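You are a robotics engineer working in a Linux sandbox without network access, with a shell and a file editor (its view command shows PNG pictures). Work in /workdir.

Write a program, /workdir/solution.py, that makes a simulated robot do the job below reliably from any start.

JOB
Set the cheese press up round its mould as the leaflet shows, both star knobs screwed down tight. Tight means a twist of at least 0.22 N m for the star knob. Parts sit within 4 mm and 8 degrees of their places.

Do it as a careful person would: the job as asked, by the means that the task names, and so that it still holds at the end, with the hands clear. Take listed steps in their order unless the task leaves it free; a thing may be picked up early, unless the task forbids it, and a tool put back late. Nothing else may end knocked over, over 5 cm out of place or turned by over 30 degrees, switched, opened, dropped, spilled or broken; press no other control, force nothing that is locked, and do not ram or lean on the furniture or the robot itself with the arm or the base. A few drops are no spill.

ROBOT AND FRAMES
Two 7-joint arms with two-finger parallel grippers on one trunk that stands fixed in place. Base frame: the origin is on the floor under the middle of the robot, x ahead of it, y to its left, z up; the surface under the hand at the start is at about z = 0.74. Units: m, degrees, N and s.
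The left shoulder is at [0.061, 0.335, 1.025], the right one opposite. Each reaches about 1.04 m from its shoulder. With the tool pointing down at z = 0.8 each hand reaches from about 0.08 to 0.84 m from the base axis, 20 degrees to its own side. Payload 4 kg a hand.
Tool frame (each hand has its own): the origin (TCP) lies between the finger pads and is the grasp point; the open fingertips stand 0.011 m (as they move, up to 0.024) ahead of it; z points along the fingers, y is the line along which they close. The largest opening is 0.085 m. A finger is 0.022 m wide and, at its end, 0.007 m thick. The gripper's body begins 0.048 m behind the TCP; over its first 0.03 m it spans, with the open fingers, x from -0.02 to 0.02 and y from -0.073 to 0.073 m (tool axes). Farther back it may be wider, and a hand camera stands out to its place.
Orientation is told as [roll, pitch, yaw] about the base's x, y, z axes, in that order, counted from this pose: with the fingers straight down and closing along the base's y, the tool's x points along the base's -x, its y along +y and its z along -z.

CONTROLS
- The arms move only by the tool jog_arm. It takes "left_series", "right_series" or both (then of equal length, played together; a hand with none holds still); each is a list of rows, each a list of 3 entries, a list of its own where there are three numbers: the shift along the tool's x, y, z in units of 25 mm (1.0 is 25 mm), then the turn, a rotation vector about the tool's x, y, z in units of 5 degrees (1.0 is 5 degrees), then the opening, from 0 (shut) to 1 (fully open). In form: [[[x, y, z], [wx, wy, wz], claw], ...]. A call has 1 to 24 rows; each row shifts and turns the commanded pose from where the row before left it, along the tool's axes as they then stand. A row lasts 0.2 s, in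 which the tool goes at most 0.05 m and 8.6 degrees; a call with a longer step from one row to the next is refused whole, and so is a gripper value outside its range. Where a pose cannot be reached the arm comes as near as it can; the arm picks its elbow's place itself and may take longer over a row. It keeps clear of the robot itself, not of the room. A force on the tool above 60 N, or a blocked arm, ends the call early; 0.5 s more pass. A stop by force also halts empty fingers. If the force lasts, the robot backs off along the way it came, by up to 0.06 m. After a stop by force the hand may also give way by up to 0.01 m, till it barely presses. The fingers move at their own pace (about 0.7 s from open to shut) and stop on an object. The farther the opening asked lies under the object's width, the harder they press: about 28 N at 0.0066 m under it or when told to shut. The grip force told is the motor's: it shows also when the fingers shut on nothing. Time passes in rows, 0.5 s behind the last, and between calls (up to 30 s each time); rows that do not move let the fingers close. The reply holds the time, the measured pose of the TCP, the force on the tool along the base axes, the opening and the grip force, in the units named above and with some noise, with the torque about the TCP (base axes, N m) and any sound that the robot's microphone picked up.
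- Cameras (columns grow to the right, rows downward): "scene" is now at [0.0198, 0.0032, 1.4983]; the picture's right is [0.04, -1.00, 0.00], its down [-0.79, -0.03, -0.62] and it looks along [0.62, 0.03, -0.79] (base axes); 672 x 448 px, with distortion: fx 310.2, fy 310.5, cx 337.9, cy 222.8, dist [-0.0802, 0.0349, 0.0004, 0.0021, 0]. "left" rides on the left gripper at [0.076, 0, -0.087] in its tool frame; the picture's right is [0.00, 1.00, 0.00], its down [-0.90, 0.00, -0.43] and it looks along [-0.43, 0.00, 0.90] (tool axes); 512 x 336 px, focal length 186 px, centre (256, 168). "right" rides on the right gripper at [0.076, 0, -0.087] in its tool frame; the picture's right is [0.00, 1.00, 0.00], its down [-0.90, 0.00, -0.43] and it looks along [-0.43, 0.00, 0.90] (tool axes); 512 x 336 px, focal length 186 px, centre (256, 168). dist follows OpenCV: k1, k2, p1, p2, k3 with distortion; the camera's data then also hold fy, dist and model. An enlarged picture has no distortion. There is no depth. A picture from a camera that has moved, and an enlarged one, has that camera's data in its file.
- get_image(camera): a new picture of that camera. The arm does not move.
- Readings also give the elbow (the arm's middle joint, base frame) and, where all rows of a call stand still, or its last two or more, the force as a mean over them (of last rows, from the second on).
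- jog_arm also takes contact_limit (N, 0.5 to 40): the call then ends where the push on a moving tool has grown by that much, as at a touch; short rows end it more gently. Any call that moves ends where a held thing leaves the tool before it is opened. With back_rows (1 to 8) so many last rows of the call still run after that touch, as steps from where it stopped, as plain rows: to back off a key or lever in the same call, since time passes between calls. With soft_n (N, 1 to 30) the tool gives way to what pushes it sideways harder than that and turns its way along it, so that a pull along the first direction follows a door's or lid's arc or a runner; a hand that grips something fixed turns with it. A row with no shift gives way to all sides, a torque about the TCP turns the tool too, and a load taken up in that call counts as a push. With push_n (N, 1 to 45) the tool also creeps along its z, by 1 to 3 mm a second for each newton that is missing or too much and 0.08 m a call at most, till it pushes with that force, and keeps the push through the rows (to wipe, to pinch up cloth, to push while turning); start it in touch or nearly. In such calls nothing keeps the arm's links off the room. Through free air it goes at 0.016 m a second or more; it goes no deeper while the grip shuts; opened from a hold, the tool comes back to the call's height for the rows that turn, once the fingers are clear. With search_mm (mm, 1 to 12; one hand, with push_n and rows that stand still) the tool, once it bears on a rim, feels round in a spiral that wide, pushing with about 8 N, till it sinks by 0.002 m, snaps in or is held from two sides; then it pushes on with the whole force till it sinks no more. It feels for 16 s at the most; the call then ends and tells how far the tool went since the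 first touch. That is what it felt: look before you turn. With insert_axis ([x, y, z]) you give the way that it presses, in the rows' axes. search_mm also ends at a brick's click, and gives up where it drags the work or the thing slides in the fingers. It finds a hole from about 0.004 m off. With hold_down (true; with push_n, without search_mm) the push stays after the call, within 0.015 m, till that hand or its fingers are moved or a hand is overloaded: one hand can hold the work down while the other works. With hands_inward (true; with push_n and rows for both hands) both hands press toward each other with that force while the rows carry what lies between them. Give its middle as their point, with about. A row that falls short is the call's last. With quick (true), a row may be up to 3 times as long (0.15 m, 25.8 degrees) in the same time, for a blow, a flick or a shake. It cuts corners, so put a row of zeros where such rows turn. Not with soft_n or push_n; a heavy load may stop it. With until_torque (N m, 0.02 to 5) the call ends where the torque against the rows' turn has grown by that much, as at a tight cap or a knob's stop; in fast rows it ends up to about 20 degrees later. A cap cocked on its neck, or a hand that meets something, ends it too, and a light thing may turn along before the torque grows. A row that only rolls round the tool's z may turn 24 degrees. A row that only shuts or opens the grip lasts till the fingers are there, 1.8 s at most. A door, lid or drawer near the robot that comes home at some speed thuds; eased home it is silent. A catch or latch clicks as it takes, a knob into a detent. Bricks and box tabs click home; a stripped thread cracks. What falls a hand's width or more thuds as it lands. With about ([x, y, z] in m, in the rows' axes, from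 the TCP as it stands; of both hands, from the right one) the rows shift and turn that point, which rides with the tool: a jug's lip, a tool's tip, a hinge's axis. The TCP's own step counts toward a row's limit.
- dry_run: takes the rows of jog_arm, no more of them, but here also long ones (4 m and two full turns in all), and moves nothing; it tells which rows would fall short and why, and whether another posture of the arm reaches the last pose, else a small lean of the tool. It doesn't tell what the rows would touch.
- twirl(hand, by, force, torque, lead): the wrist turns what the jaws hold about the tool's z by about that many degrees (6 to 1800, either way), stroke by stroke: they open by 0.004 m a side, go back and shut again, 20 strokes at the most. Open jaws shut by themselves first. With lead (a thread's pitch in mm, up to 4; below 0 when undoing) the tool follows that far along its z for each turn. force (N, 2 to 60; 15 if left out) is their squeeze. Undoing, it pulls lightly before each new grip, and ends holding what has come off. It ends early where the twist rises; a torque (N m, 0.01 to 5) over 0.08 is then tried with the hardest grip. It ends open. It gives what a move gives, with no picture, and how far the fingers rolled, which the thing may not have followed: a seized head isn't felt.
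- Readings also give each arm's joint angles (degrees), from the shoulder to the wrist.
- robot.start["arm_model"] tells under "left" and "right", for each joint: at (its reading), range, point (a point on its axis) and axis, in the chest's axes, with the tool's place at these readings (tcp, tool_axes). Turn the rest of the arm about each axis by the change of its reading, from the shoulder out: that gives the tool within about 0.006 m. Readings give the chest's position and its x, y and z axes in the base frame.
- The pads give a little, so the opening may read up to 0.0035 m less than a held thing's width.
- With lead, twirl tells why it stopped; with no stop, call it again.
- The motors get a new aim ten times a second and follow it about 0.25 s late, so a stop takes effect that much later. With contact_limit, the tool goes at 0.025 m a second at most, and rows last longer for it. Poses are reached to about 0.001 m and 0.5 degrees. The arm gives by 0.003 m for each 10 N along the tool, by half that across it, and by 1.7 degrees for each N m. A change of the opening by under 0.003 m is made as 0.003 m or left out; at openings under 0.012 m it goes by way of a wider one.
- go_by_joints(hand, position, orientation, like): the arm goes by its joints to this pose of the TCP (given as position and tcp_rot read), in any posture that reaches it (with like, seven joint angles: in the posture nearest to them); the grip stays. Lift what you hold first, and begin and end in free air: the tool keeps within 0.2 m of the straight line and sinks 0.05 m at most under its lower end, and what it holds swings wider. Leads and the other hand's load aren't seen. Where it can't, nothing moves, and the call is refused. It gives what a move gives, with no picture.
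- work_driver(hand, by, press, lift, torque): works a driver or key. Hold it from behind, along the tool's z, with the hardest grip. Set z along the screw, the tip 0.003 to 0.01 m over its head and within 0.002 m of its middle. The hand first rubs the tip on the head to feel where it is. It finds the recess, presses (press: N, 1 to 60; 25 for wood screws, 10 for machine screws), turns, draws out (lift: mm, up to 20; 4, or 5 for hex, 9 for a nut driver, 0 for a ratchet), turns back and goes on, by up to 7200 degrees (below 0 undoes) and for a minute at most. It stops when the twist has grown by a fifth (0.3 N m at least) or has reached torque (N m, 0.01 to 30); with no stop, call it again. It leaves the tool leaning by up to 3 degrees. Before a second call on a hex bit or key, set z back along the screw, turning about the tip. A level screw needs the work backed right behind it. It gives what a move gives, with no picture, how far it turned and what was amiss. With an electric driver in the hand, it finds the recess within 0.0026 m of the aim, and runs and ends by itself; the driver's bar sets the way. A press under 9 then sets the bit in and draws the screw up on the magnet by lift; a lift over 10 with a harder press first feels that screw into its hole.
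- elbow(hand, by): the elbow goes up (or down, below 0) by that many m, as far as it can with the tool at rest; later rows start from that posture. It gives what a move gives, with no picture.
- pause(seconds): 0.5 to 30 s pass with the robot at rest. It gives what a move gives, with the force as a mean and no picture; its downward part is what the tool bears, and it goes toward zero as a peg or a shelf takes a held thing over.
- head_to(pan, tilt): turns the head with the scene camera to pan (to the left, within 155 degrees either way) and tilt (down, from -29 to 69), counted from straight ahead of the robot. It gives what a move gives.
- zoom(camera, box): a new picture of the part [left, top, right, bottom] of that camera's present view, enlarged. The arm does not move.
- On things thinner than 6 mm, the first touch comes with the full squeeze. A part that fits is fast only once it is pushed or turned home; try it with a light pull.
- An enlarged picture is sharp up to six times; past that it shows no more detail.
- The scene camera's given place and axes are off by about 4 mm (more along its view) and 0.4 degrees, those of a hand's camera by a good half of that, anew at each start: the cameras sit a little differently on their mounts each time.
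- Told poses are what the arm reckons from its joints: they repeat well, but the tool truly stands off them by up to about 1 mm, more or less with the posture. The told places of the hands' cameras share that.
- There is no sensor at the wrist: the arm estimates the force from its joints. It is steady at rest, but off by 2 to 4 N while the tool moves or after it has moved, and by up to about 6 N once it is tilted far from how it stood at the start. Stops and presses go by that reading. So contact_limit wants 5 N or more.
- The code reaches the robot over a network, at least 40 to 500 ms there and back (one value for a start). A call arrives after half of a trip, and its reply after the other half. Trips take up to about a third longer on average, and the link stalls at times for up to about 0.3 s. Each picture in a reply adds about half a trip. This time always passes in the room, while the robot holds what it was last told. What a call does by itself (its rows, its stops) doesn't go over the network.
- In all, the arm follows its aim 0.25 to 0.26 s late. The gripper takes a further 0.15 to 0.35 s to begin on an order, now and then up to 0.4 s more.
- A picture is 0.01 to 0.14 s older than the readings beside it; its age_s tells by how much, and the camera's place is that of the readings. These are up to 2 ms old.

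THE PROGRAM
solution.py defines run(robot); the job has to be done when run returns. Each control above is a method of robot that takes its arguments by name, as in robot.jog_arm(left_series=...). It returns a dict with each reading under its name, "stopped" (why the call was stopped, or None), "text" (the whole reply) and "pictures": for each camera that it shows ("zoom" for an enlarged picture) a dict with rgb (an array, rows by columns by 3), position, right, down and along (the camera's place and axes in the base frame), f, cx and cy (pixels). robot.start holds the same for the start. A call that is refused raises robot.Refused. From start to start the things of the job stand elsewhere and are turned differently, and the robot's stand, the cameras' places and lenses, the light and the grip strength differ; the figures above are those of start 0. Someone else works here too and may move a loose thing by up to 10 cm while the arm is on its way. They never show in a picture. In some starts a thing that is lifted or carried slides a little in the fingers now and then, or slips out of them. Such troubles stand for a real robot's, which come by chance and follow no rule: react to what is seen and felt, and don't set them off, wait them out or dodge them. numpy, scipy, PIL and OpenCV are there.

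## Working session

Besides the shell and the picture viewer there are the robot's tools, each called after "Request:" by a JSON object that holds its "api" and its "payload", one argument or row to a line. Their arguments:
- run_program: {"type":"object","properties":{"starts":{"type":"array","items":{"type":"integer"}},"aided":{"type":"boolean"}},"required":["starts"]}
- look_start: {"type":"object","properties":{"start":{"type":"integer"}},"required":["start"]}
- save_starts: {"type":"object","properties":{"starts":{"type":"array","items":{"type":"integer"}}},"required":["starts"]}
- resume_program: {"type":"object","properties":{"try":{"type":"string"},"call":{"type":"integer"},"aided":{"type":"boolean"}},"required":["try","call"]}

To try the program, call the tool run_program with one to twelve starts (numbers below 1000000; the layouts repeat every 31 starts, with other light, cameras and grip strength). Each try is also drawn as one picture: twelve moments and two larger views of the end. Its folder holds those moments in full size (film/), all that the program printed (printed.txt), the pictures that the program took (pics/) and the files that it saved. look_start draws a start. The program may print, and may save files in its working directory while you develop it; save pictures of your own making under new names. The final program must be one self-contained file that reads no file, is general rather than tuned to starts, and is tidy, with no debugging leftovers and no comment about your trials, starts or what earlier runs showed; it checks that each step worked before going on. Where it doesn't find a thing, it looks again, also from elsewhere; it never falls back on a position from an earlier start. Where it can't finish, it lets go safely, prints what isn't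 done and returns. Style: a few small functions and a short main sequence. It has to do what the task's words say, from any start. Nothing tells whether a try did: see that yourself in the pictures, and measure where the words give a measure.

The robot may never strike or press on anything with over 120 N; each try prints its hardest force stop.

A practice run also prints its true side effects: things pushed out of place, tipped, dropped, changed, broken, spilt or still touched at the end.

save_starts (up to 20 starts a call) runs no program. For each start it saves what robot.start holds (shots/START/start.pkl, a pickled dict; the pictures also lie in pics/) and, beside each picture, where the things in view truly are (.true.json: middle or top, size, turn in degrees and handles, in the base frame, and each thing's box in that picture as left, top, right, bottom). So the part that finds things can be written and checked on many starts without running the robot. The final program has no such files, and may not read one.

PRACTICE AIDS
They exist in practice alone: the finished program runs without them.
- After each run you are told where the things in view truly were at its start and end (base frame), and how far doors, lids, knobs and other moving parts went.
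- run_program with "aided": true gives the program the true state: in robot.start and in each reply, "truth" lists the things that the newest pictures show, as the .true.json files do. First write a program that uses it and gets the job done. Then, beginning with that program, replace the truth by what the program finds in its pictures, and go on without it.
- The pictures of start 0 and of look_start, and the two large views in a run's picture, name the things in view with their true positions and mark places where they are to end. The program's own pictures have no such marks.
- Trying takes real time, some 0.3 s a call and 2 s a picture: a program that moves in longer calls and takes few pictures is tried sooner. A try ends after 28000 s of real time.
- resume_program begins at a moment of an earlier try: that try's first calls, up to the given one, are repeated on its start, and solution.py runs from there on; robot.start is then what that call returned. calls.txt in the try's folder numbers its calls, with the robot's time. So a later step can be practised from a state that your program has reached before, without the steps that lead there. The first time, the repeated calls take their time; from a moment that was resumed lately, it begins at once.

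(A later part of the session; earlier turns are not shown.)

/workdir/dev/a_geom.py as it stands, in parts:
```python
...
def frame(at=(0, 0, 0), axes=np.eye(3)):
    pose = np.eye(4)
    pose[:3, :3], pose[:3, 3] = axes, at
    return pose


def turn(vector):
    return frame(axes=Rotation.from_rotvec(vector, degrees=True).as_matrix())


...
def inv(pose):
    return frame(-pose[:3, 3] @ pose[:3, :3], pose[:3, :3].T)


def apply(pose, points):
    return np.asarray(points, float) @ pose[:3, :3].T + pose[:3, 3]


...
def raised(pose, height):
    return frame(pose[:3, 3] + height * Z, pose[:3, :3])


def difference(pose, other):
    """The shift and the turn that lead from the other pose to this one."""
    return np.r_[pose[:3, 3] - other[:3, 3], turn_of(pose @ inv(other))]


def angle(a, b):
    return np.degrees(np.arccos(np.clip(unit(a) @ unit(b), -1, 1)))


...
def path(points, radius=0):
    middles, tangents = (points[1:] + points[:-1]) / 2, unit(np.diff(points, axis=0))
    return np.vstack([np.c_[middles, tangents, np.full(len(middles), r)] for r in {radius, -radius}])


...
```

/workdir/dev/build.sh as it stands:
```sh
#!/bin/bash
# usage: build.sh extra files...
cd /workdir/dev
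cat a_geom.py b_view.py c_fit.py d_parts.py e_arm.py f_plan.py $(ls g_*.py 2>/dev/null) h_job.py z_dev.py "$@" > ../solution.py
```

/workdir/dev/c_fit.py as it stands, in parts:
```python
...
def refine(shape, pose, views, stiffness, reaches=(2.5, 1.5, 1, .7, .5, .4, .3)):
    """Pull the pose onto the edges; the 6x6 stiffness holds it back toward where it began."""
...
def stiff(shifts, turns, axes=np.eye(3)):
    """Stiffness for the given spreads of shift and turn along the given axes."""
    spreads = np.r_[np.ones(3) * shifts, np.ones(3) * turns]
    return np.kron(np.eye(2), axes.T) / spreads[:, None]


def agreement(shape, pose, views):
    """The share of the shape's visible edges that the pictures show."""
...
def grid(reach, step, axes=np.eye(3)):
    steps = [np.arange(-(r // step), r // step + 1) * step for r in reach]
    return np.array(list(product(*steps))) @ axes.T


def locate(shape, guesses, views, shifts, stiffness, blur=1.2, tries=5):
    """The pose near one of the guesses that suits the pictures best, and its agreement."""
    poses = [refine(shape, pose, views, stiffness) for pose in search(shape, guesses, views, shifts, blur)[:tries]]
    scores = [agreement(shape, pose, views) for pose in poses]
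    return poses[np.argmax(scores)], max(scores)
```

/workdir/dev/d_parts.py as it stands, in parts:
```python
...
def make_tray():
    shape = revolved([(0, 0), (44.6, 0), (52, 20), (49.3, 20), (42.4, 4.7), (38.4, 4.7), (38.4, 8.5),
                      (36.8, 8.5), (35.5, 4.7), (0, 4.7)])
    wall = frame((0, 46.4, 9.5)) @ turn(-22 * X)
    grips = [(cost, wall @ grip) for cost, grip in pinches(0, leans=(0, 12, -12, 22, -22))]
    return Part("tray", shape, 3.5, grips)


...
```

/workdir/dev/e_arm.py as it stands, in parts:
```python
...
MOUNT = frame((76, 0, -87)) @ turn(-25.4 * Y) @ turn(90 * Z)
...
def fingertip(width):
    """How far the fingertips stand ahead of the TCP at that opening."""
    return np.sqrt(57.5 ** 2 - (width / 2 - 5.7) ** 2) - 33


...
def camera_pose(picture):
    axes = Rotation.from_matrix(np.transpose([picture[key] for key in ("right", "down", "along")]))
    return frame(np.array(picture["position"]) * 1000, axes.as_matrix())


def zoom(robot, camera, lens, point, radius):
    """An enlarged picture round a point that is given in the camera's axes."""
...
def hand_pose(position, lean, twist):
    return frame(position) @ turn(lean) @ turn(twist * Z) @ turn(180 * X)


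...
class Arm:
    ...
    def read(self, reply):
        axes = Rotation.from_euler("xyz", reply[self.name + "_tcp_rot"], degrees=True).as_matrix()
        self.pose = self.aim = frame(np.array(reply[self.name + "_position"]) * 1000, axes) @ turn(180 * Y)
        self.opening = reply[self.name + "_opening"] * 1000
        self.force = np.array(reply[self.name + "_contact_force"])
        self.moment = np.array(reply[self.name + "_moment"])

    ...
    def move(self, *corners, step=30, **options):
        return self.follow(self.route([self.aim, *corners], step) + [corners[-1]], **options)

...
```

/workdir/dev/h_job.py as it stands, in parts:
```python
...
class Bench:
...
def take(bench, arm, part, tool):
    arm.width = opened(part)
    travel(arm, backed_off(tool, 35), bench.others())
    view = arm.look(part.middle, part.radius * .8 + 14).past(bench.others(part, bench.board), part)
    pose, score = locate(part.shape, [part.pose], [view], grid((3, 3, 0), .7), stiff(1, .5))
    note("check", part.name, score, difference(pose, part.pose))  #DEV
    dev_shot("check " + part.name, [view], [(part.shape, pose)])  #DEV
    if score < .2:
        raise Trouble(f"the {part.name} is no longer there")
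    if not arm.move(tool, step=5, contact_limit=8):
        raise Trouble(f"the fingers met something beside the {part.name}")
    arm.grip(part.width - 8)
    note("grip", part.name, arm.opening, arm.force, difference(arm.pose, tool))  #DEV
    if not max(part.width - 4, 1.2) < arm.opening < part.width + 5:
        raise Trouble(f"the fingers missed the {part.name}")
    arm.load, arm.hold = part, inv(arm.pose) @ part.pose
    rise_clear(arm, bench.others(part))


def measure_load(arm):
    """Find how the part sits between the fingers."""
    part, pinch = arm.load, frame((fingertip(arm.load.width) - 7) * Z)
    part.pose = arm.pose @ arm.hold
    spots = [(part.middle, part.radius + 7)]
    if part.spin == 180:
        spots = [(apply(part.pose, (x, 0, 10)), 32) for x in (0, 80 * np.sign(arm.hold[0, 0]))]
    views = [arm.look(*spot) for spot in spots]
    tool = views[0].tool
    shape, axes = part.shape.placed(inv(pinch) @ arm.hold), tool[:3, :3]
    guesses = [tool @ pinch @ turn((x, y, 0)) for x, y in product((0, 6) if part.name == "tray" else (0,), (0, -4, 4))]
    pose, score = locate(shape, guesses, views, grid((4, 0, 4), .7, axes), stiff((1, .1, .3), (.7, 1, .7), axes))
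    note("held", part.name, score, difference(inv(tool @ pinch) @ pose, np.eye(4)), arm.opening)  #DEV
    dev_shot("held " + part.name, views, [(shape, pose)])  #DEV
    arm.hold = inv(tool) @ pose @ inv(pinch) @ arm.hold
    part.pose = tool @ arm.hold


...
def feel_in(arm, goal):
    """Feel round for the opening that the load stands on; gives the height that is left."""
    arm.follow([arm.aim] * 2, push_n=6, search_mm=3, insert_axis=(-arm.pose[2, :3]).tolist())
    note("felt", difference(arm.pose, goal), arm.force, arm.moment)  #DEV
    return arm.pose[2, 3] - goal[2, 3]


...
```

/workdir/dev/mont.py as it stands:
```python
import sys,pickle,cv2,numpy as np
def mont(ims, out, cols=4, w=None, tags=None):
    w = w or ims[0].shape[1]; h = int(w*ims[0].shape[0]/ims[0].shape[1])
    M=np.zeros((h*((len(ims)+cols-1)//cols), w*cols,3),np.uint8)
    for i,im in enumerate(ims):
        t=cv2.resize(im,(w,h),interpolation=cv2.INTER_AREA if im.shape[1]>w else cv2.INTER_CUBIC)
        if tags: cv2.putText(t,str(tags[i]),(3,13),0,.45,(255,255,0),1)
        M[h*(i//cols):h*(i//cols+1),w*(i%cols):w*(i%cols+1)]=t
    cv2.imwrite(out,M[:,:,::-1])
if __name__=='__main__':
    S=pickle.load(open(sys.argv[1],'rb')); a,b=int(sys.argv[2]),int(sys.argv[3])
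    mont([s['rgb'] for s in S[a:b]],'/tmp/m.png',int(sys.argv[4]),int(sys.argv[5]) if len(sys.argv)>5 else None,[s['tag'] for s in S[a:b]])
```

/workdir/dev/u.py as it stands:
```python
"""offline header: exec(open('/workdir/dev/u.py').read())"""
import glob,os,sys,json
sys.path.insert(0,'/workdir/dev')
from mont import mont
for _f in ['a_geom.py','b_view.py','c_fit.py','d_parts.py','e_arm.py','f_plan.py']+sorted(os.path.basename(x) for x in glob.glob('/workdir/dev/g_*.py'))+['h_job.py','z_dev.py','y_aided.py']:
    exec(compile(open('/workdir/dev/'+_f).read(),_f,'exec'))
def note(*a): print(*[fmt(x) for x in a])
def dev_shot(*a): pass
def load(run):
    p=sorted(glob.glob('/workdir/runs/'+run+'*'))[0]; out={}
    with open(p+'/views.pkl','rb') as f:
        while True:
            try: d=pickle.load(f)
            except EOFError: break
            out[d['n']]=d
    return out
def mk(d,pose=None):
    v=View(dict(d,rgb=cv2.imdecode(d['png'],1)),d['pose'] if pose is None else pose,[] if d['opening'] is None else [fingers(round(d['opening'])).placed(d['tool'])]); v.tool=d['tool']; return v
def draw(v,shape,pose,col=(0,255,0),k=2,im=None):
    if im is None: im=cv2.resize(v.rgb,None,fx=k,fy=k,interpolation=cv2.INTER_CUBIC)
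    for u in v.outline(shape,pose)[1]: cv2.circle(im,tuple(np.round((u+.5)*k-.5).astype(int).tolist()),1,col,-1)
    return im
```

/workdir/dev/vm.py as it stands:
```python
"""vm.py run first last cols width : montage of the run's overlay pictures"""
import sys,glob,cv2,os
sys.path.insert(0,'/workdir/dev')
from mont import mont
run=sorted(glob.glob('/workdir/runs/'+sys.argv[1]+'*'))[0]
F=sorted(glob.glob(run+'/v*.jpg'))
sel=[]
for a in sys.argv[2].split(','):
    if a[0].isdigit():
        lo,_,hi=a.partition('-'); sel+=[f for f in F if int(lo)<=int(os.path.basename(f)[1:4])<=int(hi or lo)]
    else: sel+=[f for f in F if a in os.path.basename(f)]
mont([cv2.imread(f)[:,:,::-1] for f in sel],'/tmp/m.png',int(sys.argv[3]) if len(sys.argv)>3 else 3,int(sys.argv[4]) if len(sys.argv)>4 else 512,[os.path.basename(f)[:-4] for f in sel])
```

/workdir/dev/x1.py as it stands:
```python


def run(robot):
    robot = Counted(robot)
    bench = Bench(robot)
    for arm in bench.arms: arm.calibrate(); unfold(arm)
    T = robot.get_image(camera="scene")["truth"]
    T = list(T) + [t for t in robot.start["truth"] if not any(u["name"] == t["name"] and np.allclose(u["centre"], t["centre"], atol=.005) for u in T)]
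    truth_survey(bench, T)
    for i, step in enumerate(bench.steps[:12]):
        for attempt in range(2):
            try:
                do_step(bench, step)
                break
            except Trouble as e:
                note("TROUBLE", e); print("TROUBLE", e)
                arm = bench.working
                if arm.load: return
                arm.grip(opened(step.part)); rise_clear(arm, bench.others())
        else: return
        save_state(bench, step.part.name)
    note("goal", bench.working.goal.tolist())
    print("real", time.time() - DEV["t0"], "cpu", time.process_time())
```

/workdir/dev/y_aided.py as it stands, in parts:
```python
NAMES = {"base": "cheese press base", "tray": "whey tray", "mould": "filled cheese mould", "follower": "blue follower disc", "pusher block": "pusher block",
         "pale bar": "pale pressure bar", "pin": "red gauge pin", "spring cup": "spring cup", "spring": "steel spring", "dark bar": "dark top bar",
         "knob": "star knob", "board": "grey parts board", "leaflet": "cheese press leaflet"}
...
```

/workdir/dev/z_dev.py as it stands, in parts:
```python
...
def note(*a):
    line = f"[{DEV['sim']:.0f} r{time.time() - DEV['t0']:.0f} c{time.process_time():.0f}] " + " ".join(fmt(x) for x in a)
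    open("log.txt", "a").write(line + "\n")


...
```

Request:
{"api": "run_program", "payload": {
  "starts": [10,41],
  "aided": true
}}

```text
start 10: the program ran to its end; ended at 117 s after 41 calls; force stops 0; side effects: press tray is still touched; picture: runs/013_start10/film.png
truly, at the start (base frame, m): cheese press base middle [0.585, -0.11, 0.834], turned -90.0 degrees; whey tray middle [0.62, 0.075, 0.76], turned -90.0 degrees; filled cheese mould middle [0.63, -0.295, 0.775], turned -90.0 degrees; blue follower disc middle [0.601, -0.399, 0.766], turned -26.0 degrees; pusher block middle [0.644, 0.269, 0.767], turned -75.0 degrees; pale pressure bar middle [0.483, -0.11, 0.765], turned -90.0 degrees; red gauge pin middle [0.54, -0.3, 0.782], turned -90.0 degrees; spring cup middle [0.541, -0.259, 0.755], turned 173.0 degrees; steel spring middle [0.489, 0.12, 0.765], turned 50.0 degrees; spring cup middle [0.407, -0.26, 0.755], turned 15.0 degrees; steel spring middle [0.64, -0.478, 0.765], turned 56.0 degrees; dark top bar middle [0.43, -0.11, 0.764], turned -90.0 degrees; star knob middle [0.423, 0.129, 0.759], turned -174.0 degrees; star knob middle [0.549, -0.48, 0.759], turned 46.0 degrees; grey parts board middle [0.545, -0.11, 0.752], turned -90.0 degrees; cheese press leaflet middle [0.823, -0.132, 0.873], turned -88.0 degrees
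truly, at the end (base frame, m): cheese press base middle [0.586, -0.11, 0.834], turned -90.0 degrees; whey tray middle [0.586, -0.11, 0.803], turned -123.0 degrees; filled cheese mould middle [0.63, -0.295, 0.775], turned -90.0 degrees; blue follower disc middle [0.601, -0.399, 0.766], turned -26.0 degrees; pusher block middle [0.644, 0.269, 0.767], turned -75.0 degrees; pale pressure bar middle [0.483, -0.11, 0.765], turned -90.0 degrees; red gauge pin middle [0.54, -0.3, 0.782], turned -90.0 degrees; spring cup middle [0.541, -0.259, 0.755], turned 173.0 degrees; steel spring middle [0.489, 0.12, 0.765], turned 50.0 degrees; spring cup middle [0.407, -0.26, 0.755], turned 15.0 degrees; steel spring middle [0.64, -0.478, 0.765], turned 56.0 degrees; dark top bar middle [0.43, -0.11, 0.764], turned -90.0 degrees; star knob middle [0.423, 0.129, 0.759], turned -174.0 degrees; star knob middle [0.549, -0.48, 0.759], turned 46.0 degrees; grey parts board middle [0.545, -0.11, 0.752], turned -90.0 degrees; cheese press leaflet middle [0.823, -0.132, 0.873], turned -88.0 degrees
TROUBLE the tray does not go in

start 41: the program crashed; ended at 23 s after 9 calls; force stops 0; side effects: none; picture: runs/013_start41/film.png
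truly, at the start (base frame, m): cheese press base middle [0.585, -0.11, 0.834], turned -90.0 degrees; whey tray middle [0.62, 0.075, 0.76], turned -90.0 degrees; filled cheese mould middle [0.63, -0.295, 0.775], turned -90.0 degrees; blue follower disc middle [0.601, -0.399, 0.766], turned -26.0 degrees; pusher block middle [0.644, 0.269, 0.767], turned -75.0 degrees; pale pressure bar middle [0.483, -0.11, 0.765], turned -90.0 degrees; red gauge pin middle [0.54, -0.3, 0.782], turned -90.0 degrees; spring cup middle [0.541, -0.259, 0.755], turned 173.0 degrees; steel spring middle [0.489, 0.12, 0.765], turned 50.0 degrees; spring cup middle [0.407, -0.26, 0.755], turned 15.0 degrees; steel spring middle [0.64, -0.478, 0.765], turned 56.0 degrees; dark top bar middle [0.43, -0.11, 0.764], turned -90.0 degrees; star knob middle [0.423, 0.129, 0.759], turned -174.0 degrees; star knob middle [0.549, -0.48, 0.759], turned 46.0 degrees; grey parts board middle [0.545, -0.11, 0.752], turned -90.0 degrees
truly, at the end (base frame, m): cheese press base middle [0.585, -0.11, 0.834], turned -90.0 degrees; whey tray middle [0.62, 0.075, 0.76], turned -90.0 degrees; filled cheese mould middle [0.63, -0.295, 0.775], turned -90.0 degrees; blue follower disc middle [0.601, -0.399, 0.766], turned -26.0 degrees; pusher block middle [0.644, 0.269, 0.767], turned -75.0 degrees; pale pressure bar middle [0.483, -0.11, 0.765], turned -90.0 degrees; red gauge pin middle [0.54, -0.3, 0.782], turned -90.0 degrees; spring cup middle [0.541, -0.259, 0.755], turned 173.0 degrees; steel spring middle [0.489, 0.12, 0.765], turned 50.0 degrees; spring cup middle [0.407, -0.26, 0.755], turned 15.0 degrees; steel spring middle [0.64, -0.478, 0.765], turned 56.0 degrees; dark top bar middle [0.43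, -0.11, 0.764], turned -90.0 degrees; star knob middle [0.423, 0.129, 0.759], turned -174.0 degrees; star knob middle [0.549, -0.48, 0.759], turned 46.0 degrees
Traceback (most recent call last):
  File "solution.py", line 1048, in run
    truth_survey(bench, T)
    ~~~~~~~~~~~~^^^^^^^^^^
  File "solution.py", line 996, in truth_survey
    t = next(t for t in truth if t["name"] == NAMES[part.name]); truth.remove(t)
StopIteration
```

```bash
cd /workdir; cat runs/013_start10/log.txt | cut -c1-190
```

```text
[0 r3 c1] calibrated left 0.87 [-3.09  3.1   1.76  0.13  0.02 -0.1 ]
[8 r13 c1] calibrated right 0.90 [-0.54 -0.84  2.87  0.17 -0.07 -0.11]
[20 r28 c2] plan tray 3.59 (right 24.92 117.66 87.66)
[40 r56 c4] inspect tray 0.61 [618.77  74.49 750.26] [-0.15  0.02 -0.  ]
[40 r56 c4] plan tray 3.59 (right 24.92 117.66 87.66)
[51 r71 c5] check tray 0.65 [ 0.24  0.55  0.6   0.01 -0.02 -0.  ]
[56 r83 c5] grip tray 3.20 [2.5 0.2 0.6] [ 1.37 -0.05  0.78  0.2  -0.4  -0.36]
[64 r107 c7] held tray 0.44 [0.09 0.   0.11 5.63 0.73 0.35] 2.80
[64 r112 c7] host base 0.53 [-0.13 -0.6   0.   -0.    0.    0.01] [-0.6   0.13  0.  ]
[68 r117 c7] above [ 0.71 -0.14  0.45  0.2  -0.09 -0.22]
[71 r131 c7]   STOP right jog_arm stopped in row 9 (right hand): the force on the tool changed by as much as was asked; the comma [ 528.7 -107.5  807.7] [1.3 0.8 0.8]
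[71 r131 c7] lowered [ 0.41  0.56  3.85  0.17 -0.38  0.04] [ 2.   0.8 -0.3] [1.3 0.8 0.8] [-0.17  0.18 -0.04]
[74 r144 c8] held tray 0.44 [ 0.13 -0.    0.12 -0.36  0.07  0.2 ] 2.80
[74 r146 c8] host base 0.53 [ 0.01 -0.22  0.   -0.    0.   -0.06] [-0.22 -0.    0.  ]
[78 r149 c8] above [-0.13 -0.31 -0.63 -0.2   0.35  0.03]
[80 r157 c8]   STOP right jog_arm stopped in row 9 (right hand): the force on the tool changed by as much as was asked; the comma [ 527.9 -108.1  807.9] [1.4 1.1 0.7]
[80 r157 c8] lowered [-0.43  0.19  3.87 -0.23  0.05  0.29] [ 1.3  1.5 -0.2] [1.4 1.1 0.7] [-0.07  0.37  0.  ]
[98 r217 c8]     OFF [-0.4   3.2  -0.1  -0.09  0.11 -1.62]
[98 r217 c8] felt [-0.83  3.39  3.77 -0.32  0.16 -1.33] [ 0.  -2.8  6.1] [-0.2   0.25 -0.13]
[100 r221 c8]     OFF [-0.1   2.2  -3.1   0.42  0.15  1.26]
[101 r224 c9] held tray 0.45 [ 0.67 -0.    0.1  -0.42  1.11  0.55] 2.80
[101 r226 c9] host base 0.53 [-0.03  0.41  0.   -0.    0.    0.05] [0.41 0.03 0.  ]
[105 r228 c9] above [ 0.06 -0.36  0.24 -0.12 -0.27 -0.07]
[108 r233 c9]   STOP right jog_arm stopped in row 9 (right hand): the force on the tool changed by as much as was asked; the comma [ 528.1 -107.5  807.7] [1.5 0.2 0.1]
[108 r233 c9] lowered [-0.24  0.74  3.44 -0.04 -0.47  0.08] [ 1.9  1.  -1.1] [1.5 0.2 0.1] [-0.02  0.19 -0.09]
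[116 r276 c9]   STOP right jog_arm stopped in row 2 (right hand): it sank and bears again, or is held from two sides; the commande [ 526.8 -107.4  808.5] [ 2.  -1.3  1.4]
[116 r276 c9] felt [-1.54  0.84  4.24  0.19 -0.11 -1.61] [ 2.  -1.3  1.4] [-0.19  0.31  0.01]
[117 r280 c9] TROUBLE the tray does not go in
```

```bash
cd /workdir; grep -v settle runs/010*/log.txt | cut -c1-190 | head -40; python3 dev/vm.py 013_start10 1-7 3 600
```

```text
[0 r2 c1] calibrated left 0.87 [-3.09  3.1   1.76  0.13  0.02 -0.1 ]
[8 r11 c1] calibrated right 0.90 [-0.54 -0.84  2.87  0.17 -0.07 -0.11]
[20 r24 c2] plan tray 2.99 (left 20.00 -15.00 60.00)
[35 r39 c3] inspect tray 0.43 [619.02  74.82 750.3 ] [-0.18 -0.21 -0.  ]
[35 r40 c3] plan tray 2.99 (left 20.00 -30.00 60.00)
[50 r59 c3] grip tray 4.60 [ 1.3 -0.2  2.8]
[60 r87 c5] held tray 0.34 [-1.22 -0.02  0.77  6.24 -0.17 -0.11] 3.50
[60 r90 c5] host base 0.42 [-0.82 -0.68  0.    0.   -0.    0.  ] [-0.68  0.82  0.  ]
[73 r116 c5]   STOP left jog_arm stopped in row 14 (left hand): the force on the tool changed by as much as was asked; the comma [535.5 -81.2 801.8] [ 1.9 -0.4  2.7]
[73 r116 c5] lowered [ 0.28 -0.09 -0.05 -0.18 -0.31 -0.01] [0.  1.6 1.5] [ 1.9 -0.4  2.7] [0.31 0.36 0.04]
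[78 r125 c5] seated tray 0.30 [-1.28 -0.58  0.25  1.21 -0.06  0.01] [-0.77  0.83 20.55] 1.10
[78 r125 c6] plan mould 0.00 (right 0.00 -90.00 -45.00)
[98 r147 c6] inspect mould 0.51 [ 628.74 -295.27  750.82] [ 0.08  0.05 -0.  ]
[98 r147 c6] plan mould 0.00 (right 0.00 -90.00 -45.00)
[113 r170 c6] grip mould 70.00 [1.4 1.5 0.3]
[121 r190 c7] held mould 0.68 [-0.    0.04 -0.09 -0.16  0.16  0.  ] 70.00
[121 r193 c8] host tray 0.44 [-1.49  2.3   0.   -0.    0.    0.  ] [ 1.52  2.32 20.55]
[133 r215 c8]   STOP right jog_arm stopped in row 11 (right hand): the force on the tool changed by as much as was asked; the comm [ 582.2 -109.3  818.9] [ 1.5 -0.3  0.9]
[133 r215 c8] lowered [ 0.31 -0.13  3.11 -0.08 -0.    0.2 ] [ 1.3  1.3 -0.5] [ 1.5 -0.3  0.9] [-0.13  0.29 -0.08]
[137 r225 c8] seated mould 0.64 [-0.83 -0.51 -0.02 -0.5  -0.07 -0.  ] [ 0.81  2.84 25.5 ] 0.59
[137 r226 c8] plan follower 0.79 (right 0.00 -26.00 -15.00)
[149 r238 c9] inspect follower 0.39 [ 599.82 -399.35  750.76] [-0.67 -0.32 -0.  ]
[149 r239 c10] plan follower 0.79 (right 0.00 -26.00 -15.00)
[164 r256 c10] grip follower 19.90 [ 1.   0.7 -0.3]
[173 r276 c11] held follower 0.62 [-0.36  0.01  0.72 -0.08  0.41  0.  ] 19.90
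[173 r278 c11] host mould 0.57 [-0.25  0.21  0.    0.    0.   -0.  ] [ 1.02  3.09 25.5 ]
[186 r299 c11]   STOP right jog_arm stopped in row 18 (right hand): the force on the tool changed by as much as was asked; the comm [ 582.  -109.9  844.6] [0.3 0.  2.3]
[186 r299 c11] lowered [ 0.44 -0.1   2.85 -0.32 -0.13 -0.3 ] [ 1.   0.4 -0.4] [0.3 0.  2.3] [ 0.03  0.26 -0.03]
[191 r307 c11] seated follower 0.59 [-0.99  0.35 -0.57  0.14 -0.29  0.  ] [ 1.04  3.55 53.98] 0.46
[191 r308 c12] plan pusher block 2.38 (left 12.00 -75.00 -90.00)
[211 r329 c12] inspect pusher block 0.46 [642.85 268.74 750.29] [0.7  0.49 0.  ]
[211 r330 c13] plan pusher block 2.38 (left 12.00 -75.00 -90.00)
[227 r349 c13] grip pusher block 39.90 [ 1.7 -0.8  1.4]
[237 r369 c14] held pusher block 0.70 [ 0.07 -0.02  0.11  0.23  0.51  0.07] 39.50
[237 r371 c14] host follower 0.45 [ 1.05  0.26  0.    0.   -0.    0.  ] [ 1.31  2.51 53.98]
[250 r394 c14]   STOP left jog_arm stopped in row 18 (left hand): the force on the tool changed by as much as was asked; the comma [ 582.1 -108.   853.2] [1.5 0.5 2.6]
[250 r394 c14] lowered [ 0.38 -0.61  2.9   0.19  0.35  0.08] [ 1.6 -2.1  1. ] [1.5 0.5 2.6] [0.17 0.16 0.09]
[254 r402 c14] seated pusher block 0.53 [-0.57  0.01  1.43  1.04 -0.29 -0.01] [ 0.84  2.94 64.02] 1.23
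[254 r404 c16] plan pale bar 4.47 (right 12.00 90.00 -90.00)
[278 r427 c16] inspect pale bar 0.66 [ 481.24 -110.8   757.46] [0.18 0.79 0.02]
```

View /tmp/m.png

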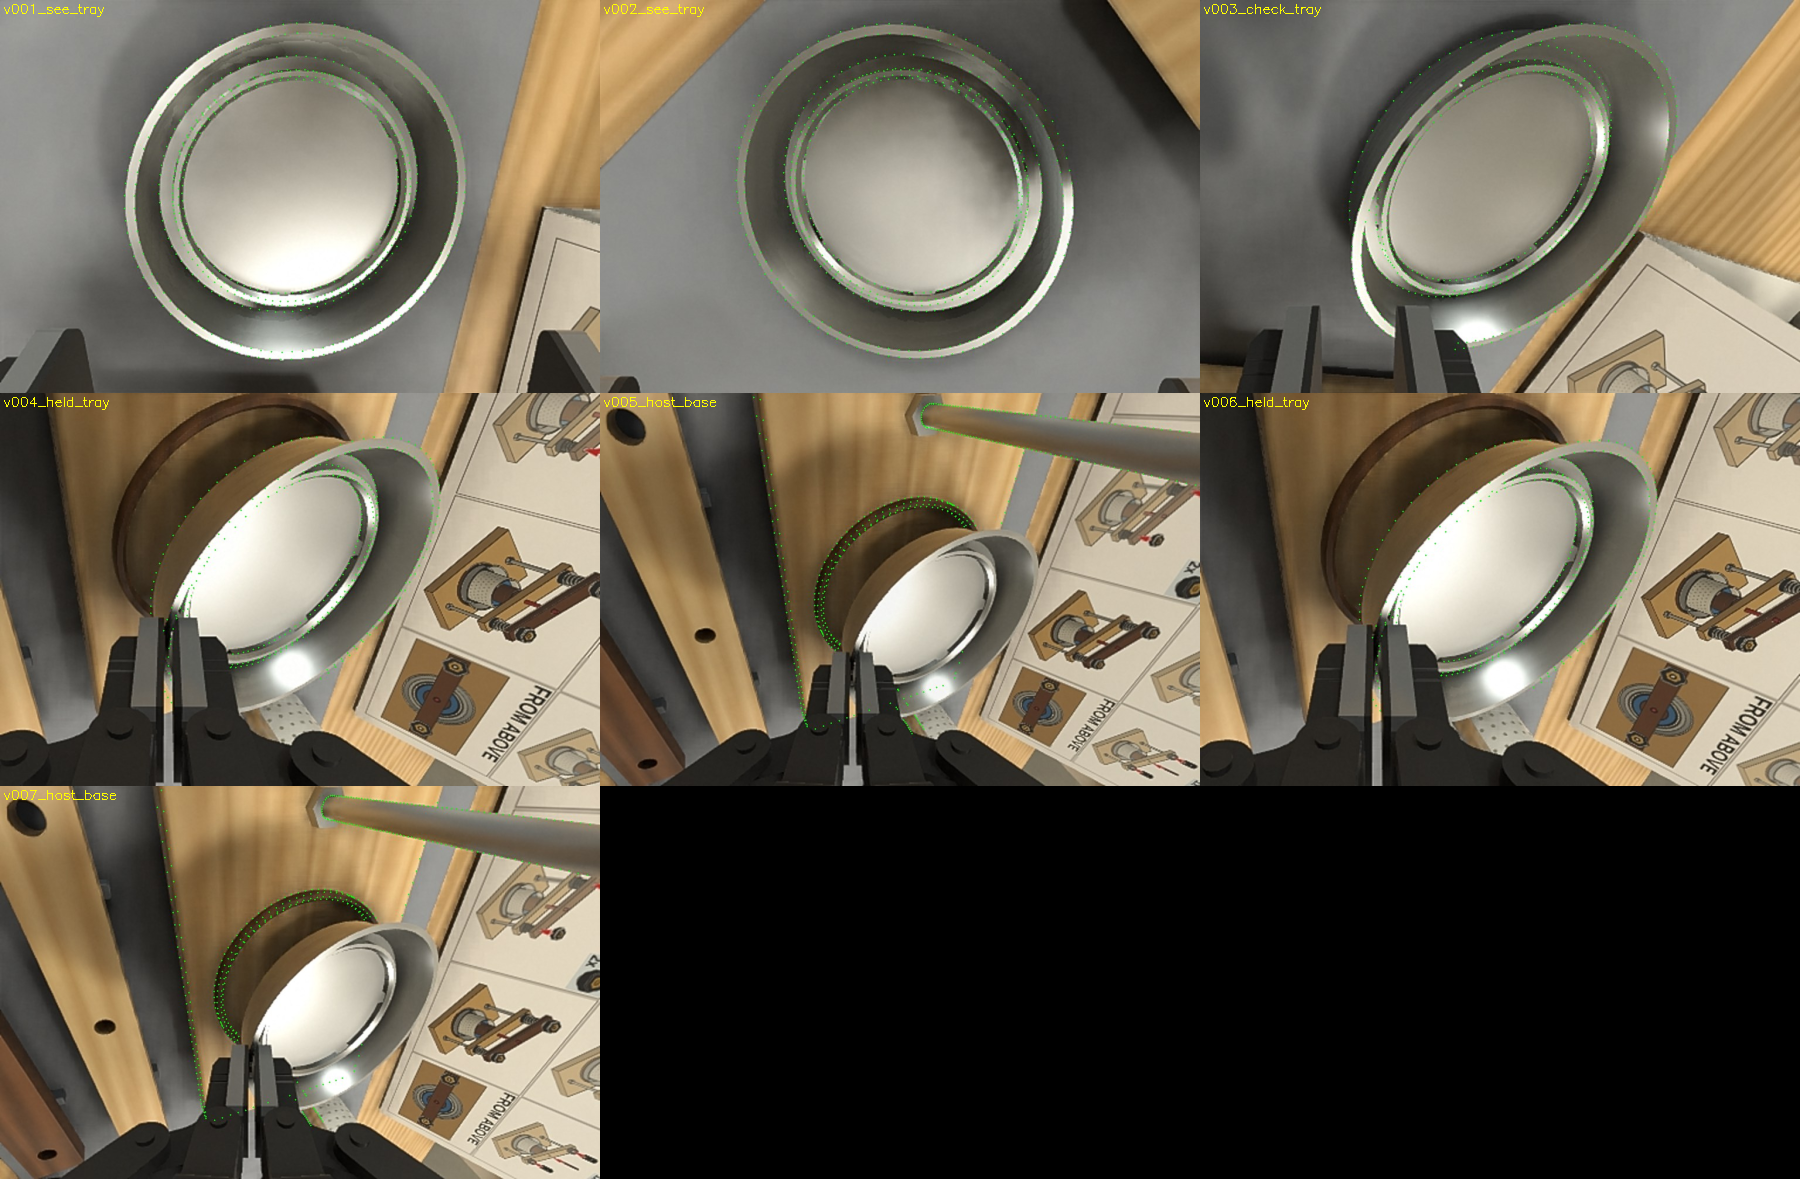

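```bash
cd /workdir; cat runs/013_start10/calls.txt | tr '\n' ';'; cat > dev/x2.py <<'EOF'


def run(robot):
    pics = {n: dict(f=186, cx=256, cy=168, rgb=np.zeros((336, 512, 3), np.uint8), right=X, down=Y, along=Z, position=Z) for n in ("left", "right")}
    robot.start = dict(robot.start, pictures=pics)
    bench = Bench(robot)
    left, right = bench.arms
    note("right", right.pose)
    robot.zoom(camera="right", box=[156, 100, 356, 231])
    robot.zoom(camera="right", box=[206, 150, 306, 216])
    for pose in (hand_pose((500, 60, 860), (-50, 0, 0), 90), hand_pose((540, 40, 830), (-62, 0, 0), 90)):
        left.move(raised(pose, 150), pose)
        left.move(pose)
        zoom(robot, "left", left.lens, apply(inv(left.pose @ MOUNT), (545, -108, 780)), 35)
        zoom(robot, "left", left.lens, apply(inv(left.pose @ MOUNT), (585, -108, 780)), 60)
    lens = robot.get_image(camera="scene")["pictures"]["scene"]
    zoom(robot, "scene", lens, apply(inv(camera_pose(lens)), (560, -108, 780)), 60)
EOF
dev/build.sh y_aided.py x2.py
```

```text
1 0.2 s zoom;2 0.9 s zoom;3 2.3 s jog_arm;4 7.9 s go_by_joints;5 8.3 s zoom;6 9.0 s zoom;7 10.4 s jog_arm;8 20.2 s go_by_joints;9 20.6 s get_image;10 28.1 s jog_arm;11 31.5 s jog_arm;12 31.9 s zoom;13 38.4 s jog_arm;14 40.0 s jog_arm;15 40.4 s zoom;16 47.9 s jog_arm;17 50.6 s jog_arm;18 51.0 s zoom;19 53.9 s jog_arm;20 56.0 s jog_arm;21 57.5 s jog_arm;22 63.8 s jog_arm;23 64.2 s zoom;24 65.6 s zoom;25 67.8 s jog_arm;26 70.7 s jog_arm;27 72.2 s jog_arm;28 74.0 s jog_arm;29 74.4 s zoom;30 75.6 s zoom;31 77.8 s jog_arm;32 80.5 s jog_arm;33 98.0 s jog_arm;34 99.5 s jog_arm;35 101.2 s jog_arm;36 101.5 s zoom;37 102.8 s zoom;38 105.1 s jog_arm;39 108.0 s jog_arm;40 115.5 s jog_arm;41 117.0 s jog_arm;
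```

```bash
cd /workdir; sed -i 's/for pose in (hand_pose((500, 60, 860), (-50, 0, 0), 90), hand_pose((540, 40, 830), (-62, 0, 0), 90)):/for pose in (hand_pose((540, 30, 840), (-60, 0, 0), -90), hand_pose((570, 10, 835), (-70, 0, 0), -170)):/' dev/x2.py; dev/build.sh y_aided.py x2.py
```

```text
(no output)
```

Request:
{"api": "resume_program", "payload": {
  "try": "013_start10",
  "call": 26,
  "aided": true
}}

```text
start 10: the program ran to its end; ended at 90 s after 13 calls; force stops 0; side effects: press tray is still touched; picture: runs/014_start10/film.png
truly, at the start (base frame, m): cheese press base middle [0.585, -0.11, 0.834], turned -90.0 degrees; whey tray middle [0.62, 0.075, 0.76], turned -90.0 degrees; filled cheese mould middle [0.63, -0.295, 0.775], turned -90.0 degrees; blue follower disc middle [0.601, -0.399, 0.766], turned -26.0 degrees; pusher block middle [0.644, 0.269, 0.767], turned -75.0 degrees; pale pressure bar middle [0.483, -0.11, 0.765], turned -90.0 degrees; red gauge pin middle [0.54, -0.3, 0.782], turned -90.0 degrees; spring cup middle [0.541, -0.259, 0.755], turned 173.0 degrees; steel spring middle [0.489, 0.12, 0.765], turned 50.0 degrees; spring cup middle [0.407, -0.26, 0.755], turned 15.0 degrees; steel spring middle [0.64, -0.478, 0.765], turned 56.0 degrees; dark top bar middle [0.43, -0.11, 0.764], turned -90.0 degrees; star knob middle [0.423, 0.129, 0.759], turned -174.0 degrees; star knob middle [0.549, -0.48, 0.759], turned 46.0 degrees; grey parts board middle [0.545, -0.11, 0.752], turned -90.0 degrees; cheese press leaflet middle [0.823, -0.132, 0.873], turned -88.0 degrees
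truly, at the end (base frame, m): cheese press base middle [0.585, -0.11, 0.834], turned -90.0 degrees; whey tray middle [0.588, -0.111, 0.784], turned -122.0 degrees; filled cheese mould middle [0.63, -0.295, 0.775], turned -90.0 degrees; blue follower disc middle [0.601, -0.399, 0.766], turned -26.0 degrees; pusher block middle [0.644, 0.269, 0.767], turned -75.0 degrees; pale pressure bar middle [0.483, -0.11, 0.765], turned -90.0 degrees; red gauge pin middle [0.54, -0.3, 0.782], turned -90.0 degrees; spring cup middle [0.541, -0.259, 0.755], turned 173.0 degrees; steel spring middle [0.489, 0.12, 0.765], turned 50.0 degrees; spring cup middle [0.407, -0.26, 0.755], turned 15.0 degrees; steel spring middle [0.64, -0.478, 0.765], turned 56.0 degrees; dark top bar middle [0.43, -0.11, 0.764], turned -90.0 degrees; star knob middle [0.423, 0.129, 0.759], turned -174.0 degrees; star knob middle [0.549, -0.48, 0.759], turned 46.0 degrees; grey parts board middle [0.545, -0.11, 0.752], turned -90.0 degrees; cheese press leaflet middle [0.823, -0.132, 0.873], turned -88.0 degrees
```

```bash
cd /workdir; ls runs/014*/pics | grep -v json; cat runs/014*/log.txt; python3 -c "
import sys,glob,cv2
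sys.path.insert(0,'dev')
from mont import mont
F=sorted(glob.glob('runs/014*/pics/*zoom*.png'))
mont([cv2.imread(f)[:,:,::-1] for f in F],'/tmp/m.png',3,640,[f[-16:] for f in F])"
```

```text
036_zoom.png
037_zoom.png
042_zoom.png
043_zoom.png
047_zoom.png
048_zoom.png
049_scene.png
050_zoom.png
[0 r68 c0] right [[   0.1     0.88    0.46  528.6 ]
 [   0.97    0.01   -0.23 -107.3 ]
 [  -0.2     0.47   -0.86  807.6 ]
 [   0.      0.      0.      1.  ]]
```

View /tmp/m.png

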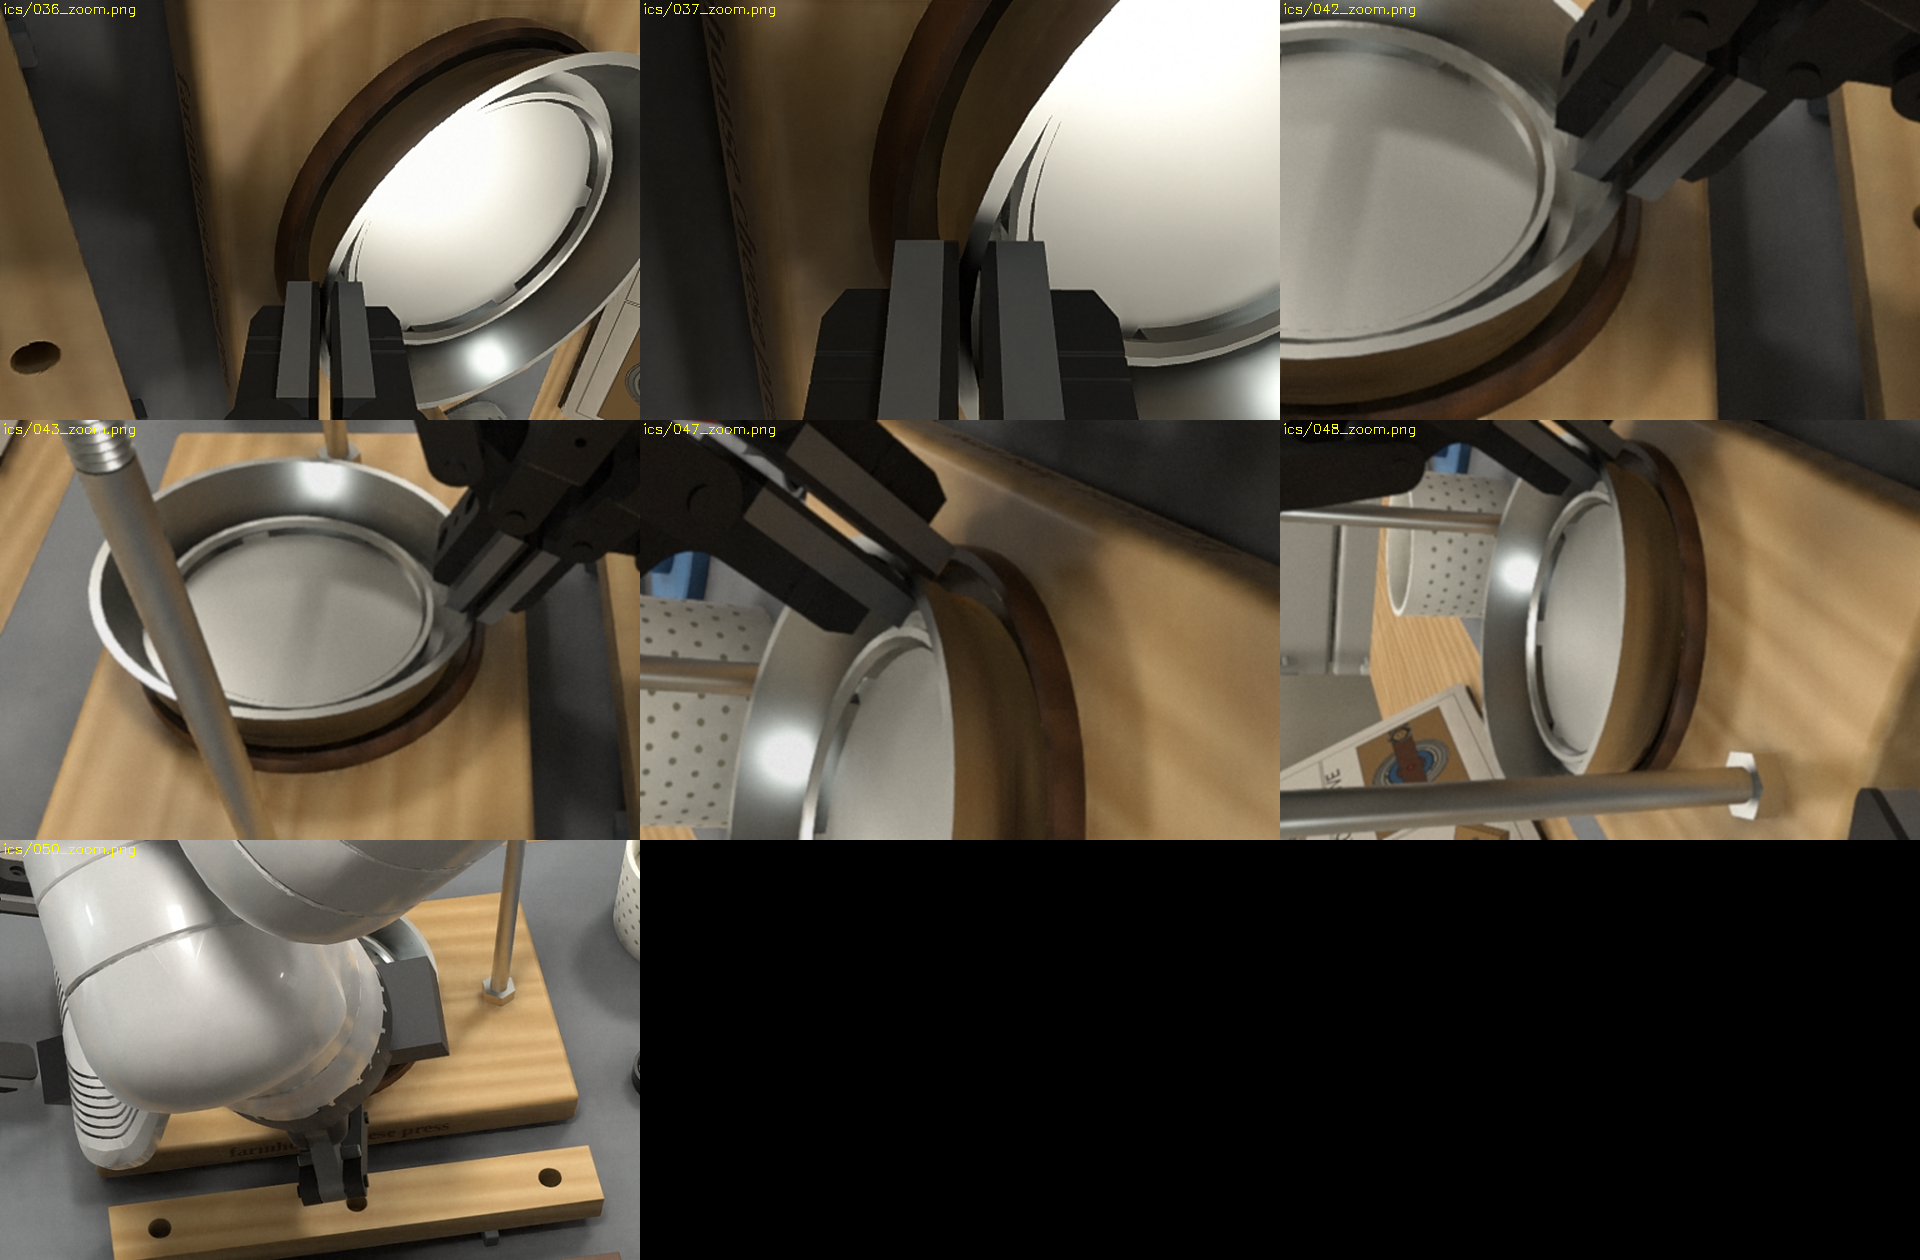

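```bash
cd /workdir; cat > /tmp/t1.py <<'EOF'
exec(open('/workdir/dev/u.py').read())
D=load('013_start10'); tray=make_tray()
for n in (4,6,8):
    d=D[n]; v=mk(d); tool=d['tool']; pinch=frame((fingertip(3.5)-7)*Z)
    # recover tray pose: fit stored is of placed shape; refit from scratch
    best=None
    g=[gr for c,gr in tray.grips]
    for gr in g:
        hold=inv(gr@frame(-fingertip(3.5)*Z))
        p=d['fits'][0]@inv(pinch)@hold
        s=agreement(tray.shape,p,[v])
        if best is None or s>best[0]: best=(s,p)
    s,p=best
    print(n,d['tag'],s,p[:3,3],angle(p[:3,2],Z))
    for st in ((1,1),(3,3),(10,10)):
        q,s=locate(tray.shape,[p],[v],grid((4,4,3),.7),stiff(*st))
        q=refine(tray.shape,q,[v],stiff(*st))
        print('   ',st,round(agreement(tray.shape,q,[v]),3),difference(q,p), apply(inv(tool),q[:3,3]))
    if n==4: cv2.imwrite('/tmp/m.png',np.hstack([draw(v,tray.shape,p),draw(v,tray.shape,q)])[:,:,::-1])
EOF
python3 /tmp/t1.py
```

```text
4 held tray 0.2209072684174922 [ 583.28 -111.24  797.9 ] 5.692151954163628
    (1, 1) 0.546 [ 0.59  0.07 -3.1   0.24 -0.68 -0.04] [ 9.59 35.37 58.38]
    (3, 3) 0.545 [ 0.63  0.05 -3.13  0.24 -0.69 -0.04] [ 9.58 35.39 58.43]
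    (10, 10) 0.545 [ 0.62  0.05 -3.13  0.24 -0.69 -0.04] [ 9.58 35.39 58.43]
6 held tray 0.08992760687127573 [ 585.25 -104.17  801.91] 9.064082695000387
    (1, 1) 0.197 [-3.32 -2.87 -2.82 -0.85  0.76  0.13] [13.14 35.6  52.59]
    (3, 3) 0.202 [-3.27 -2.87 -2.89 -1.08  0.8   0.14] [13.15 35.62 52.67]
    (10, 10) 0.203 [-3.21 -2.93 -2.96 -1.11  0.76  0.13] [13.11 35.65 52.77]
8 held tray 0.10249637630757594 [ 584.51 -101.98  803.07] 10.156284308718629
    (1, 1) 0.205 [-2.97 -2.09 -2.53 -1.03  0.61  0.1 ] [14.76 36.15 51.9 ]
    (3, 3) 0.204 [-1.03 -3.32 -4.19 -1.51  0.15  0.02] [14.04 37.31 54.37]
    (10, 10) 0.209 [-1.05 -3.32 -4.16 -1.55  0.19  0.02] [14.03 37.31 54.34]
```

View /tmp/m.png

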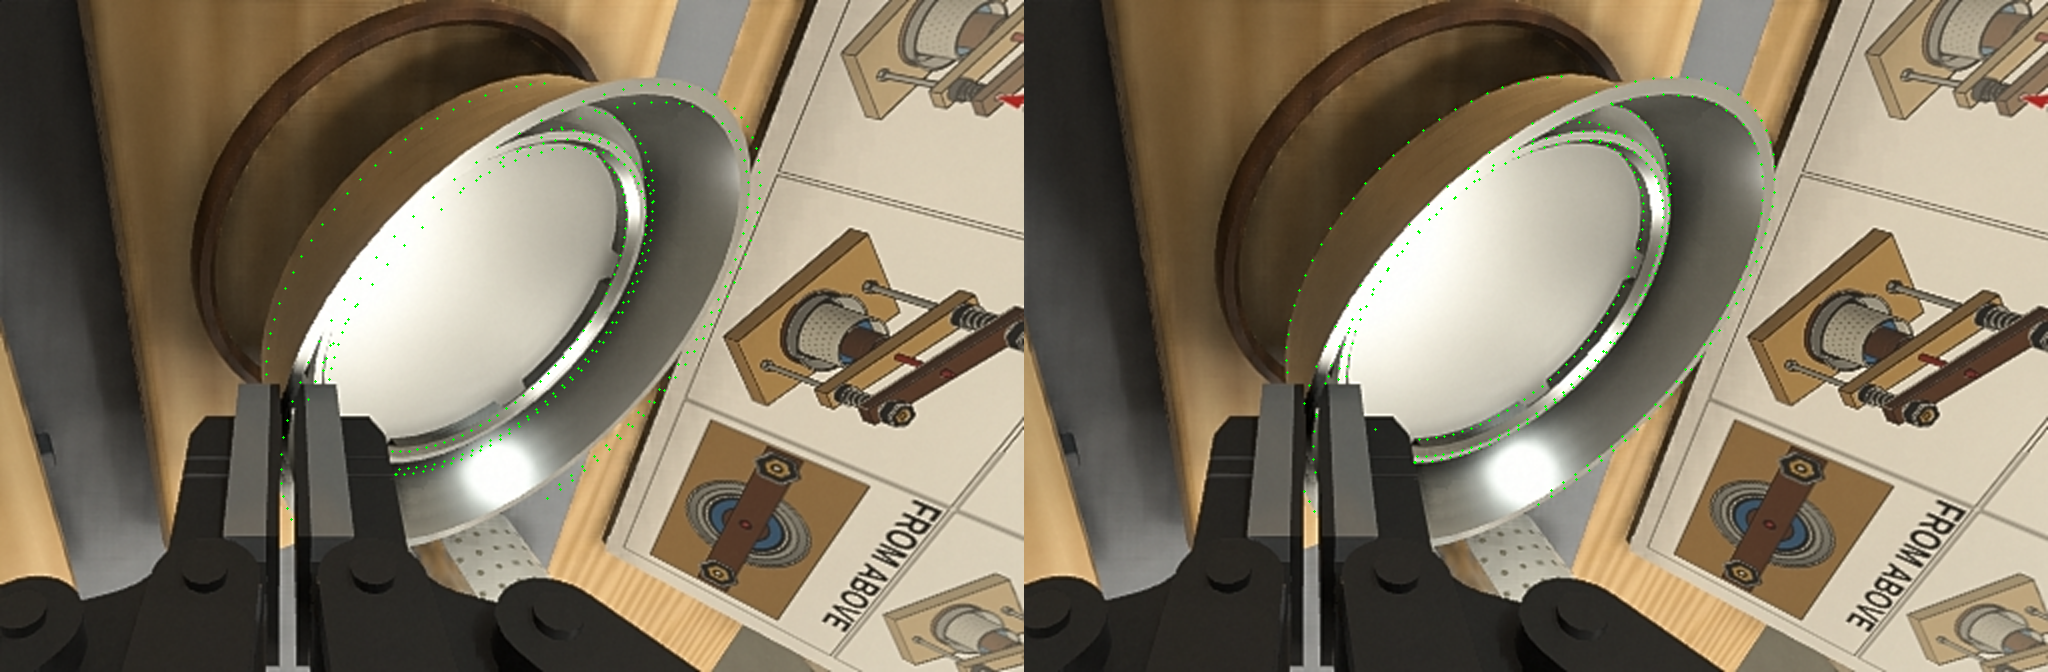

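```bash
cd /workdir; python3 - <<'EOF'
p='/workdir/dev/h_job.py'
s=open(p).read()
s=s.replace("arm.load, arm.hold = part, inv(arm.pose) @ part.pose","arm.load, arm.hold = part, inv(tool) @ part.pose")
s=s.replace('''    guesses = [tool @ pinch @ turn((x, y, 0)) for x, y in product((0, 6) if part.name == "tray" else (0,), (0, -4, 4))]
    pose, score = locate(shape, guesses, views, grid((4, 0, 4), .7, axes), stiff((1, .1, .3), (.7, 1, .7), axes))
''','''    droops, spread = ((0, 6), 3) if part.name == "tray" else ((0,), (1, .1, .4))
    guesses = [tool @ pinch @ turn((x, y, 0)) for x, y in product(droops, (0, -4, 4))]
    pose, score = locate(shape, guesses, views, grid((4, 0, 5), .7, axes), stiff(spread, (.7, 1, .7), axes))
''')
s=s.replace("search_mm=3","search_mm=4")
open(p,'w').write(s)
p='/workdir/dev/y_aided.py'
s=open(p).read()
s=s.replace('''        t = next(t for t in truth if t["name"] == NAMES[part.name]); truth.remove(t)
''','''        t = next((t for t in truth if t["name"] == NAMES[part.name]), None)
        if t is None and part.name == "leaflet":
            part.pose = bench.board.pose @ frame((0, -185, 0)) @ turn(20 * X); continue
        truth.remove(t)
''')
open(p,'w').write(s)
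EOF
dev/build.sh y_aided.py x1.py
```

```text
(no output)
```

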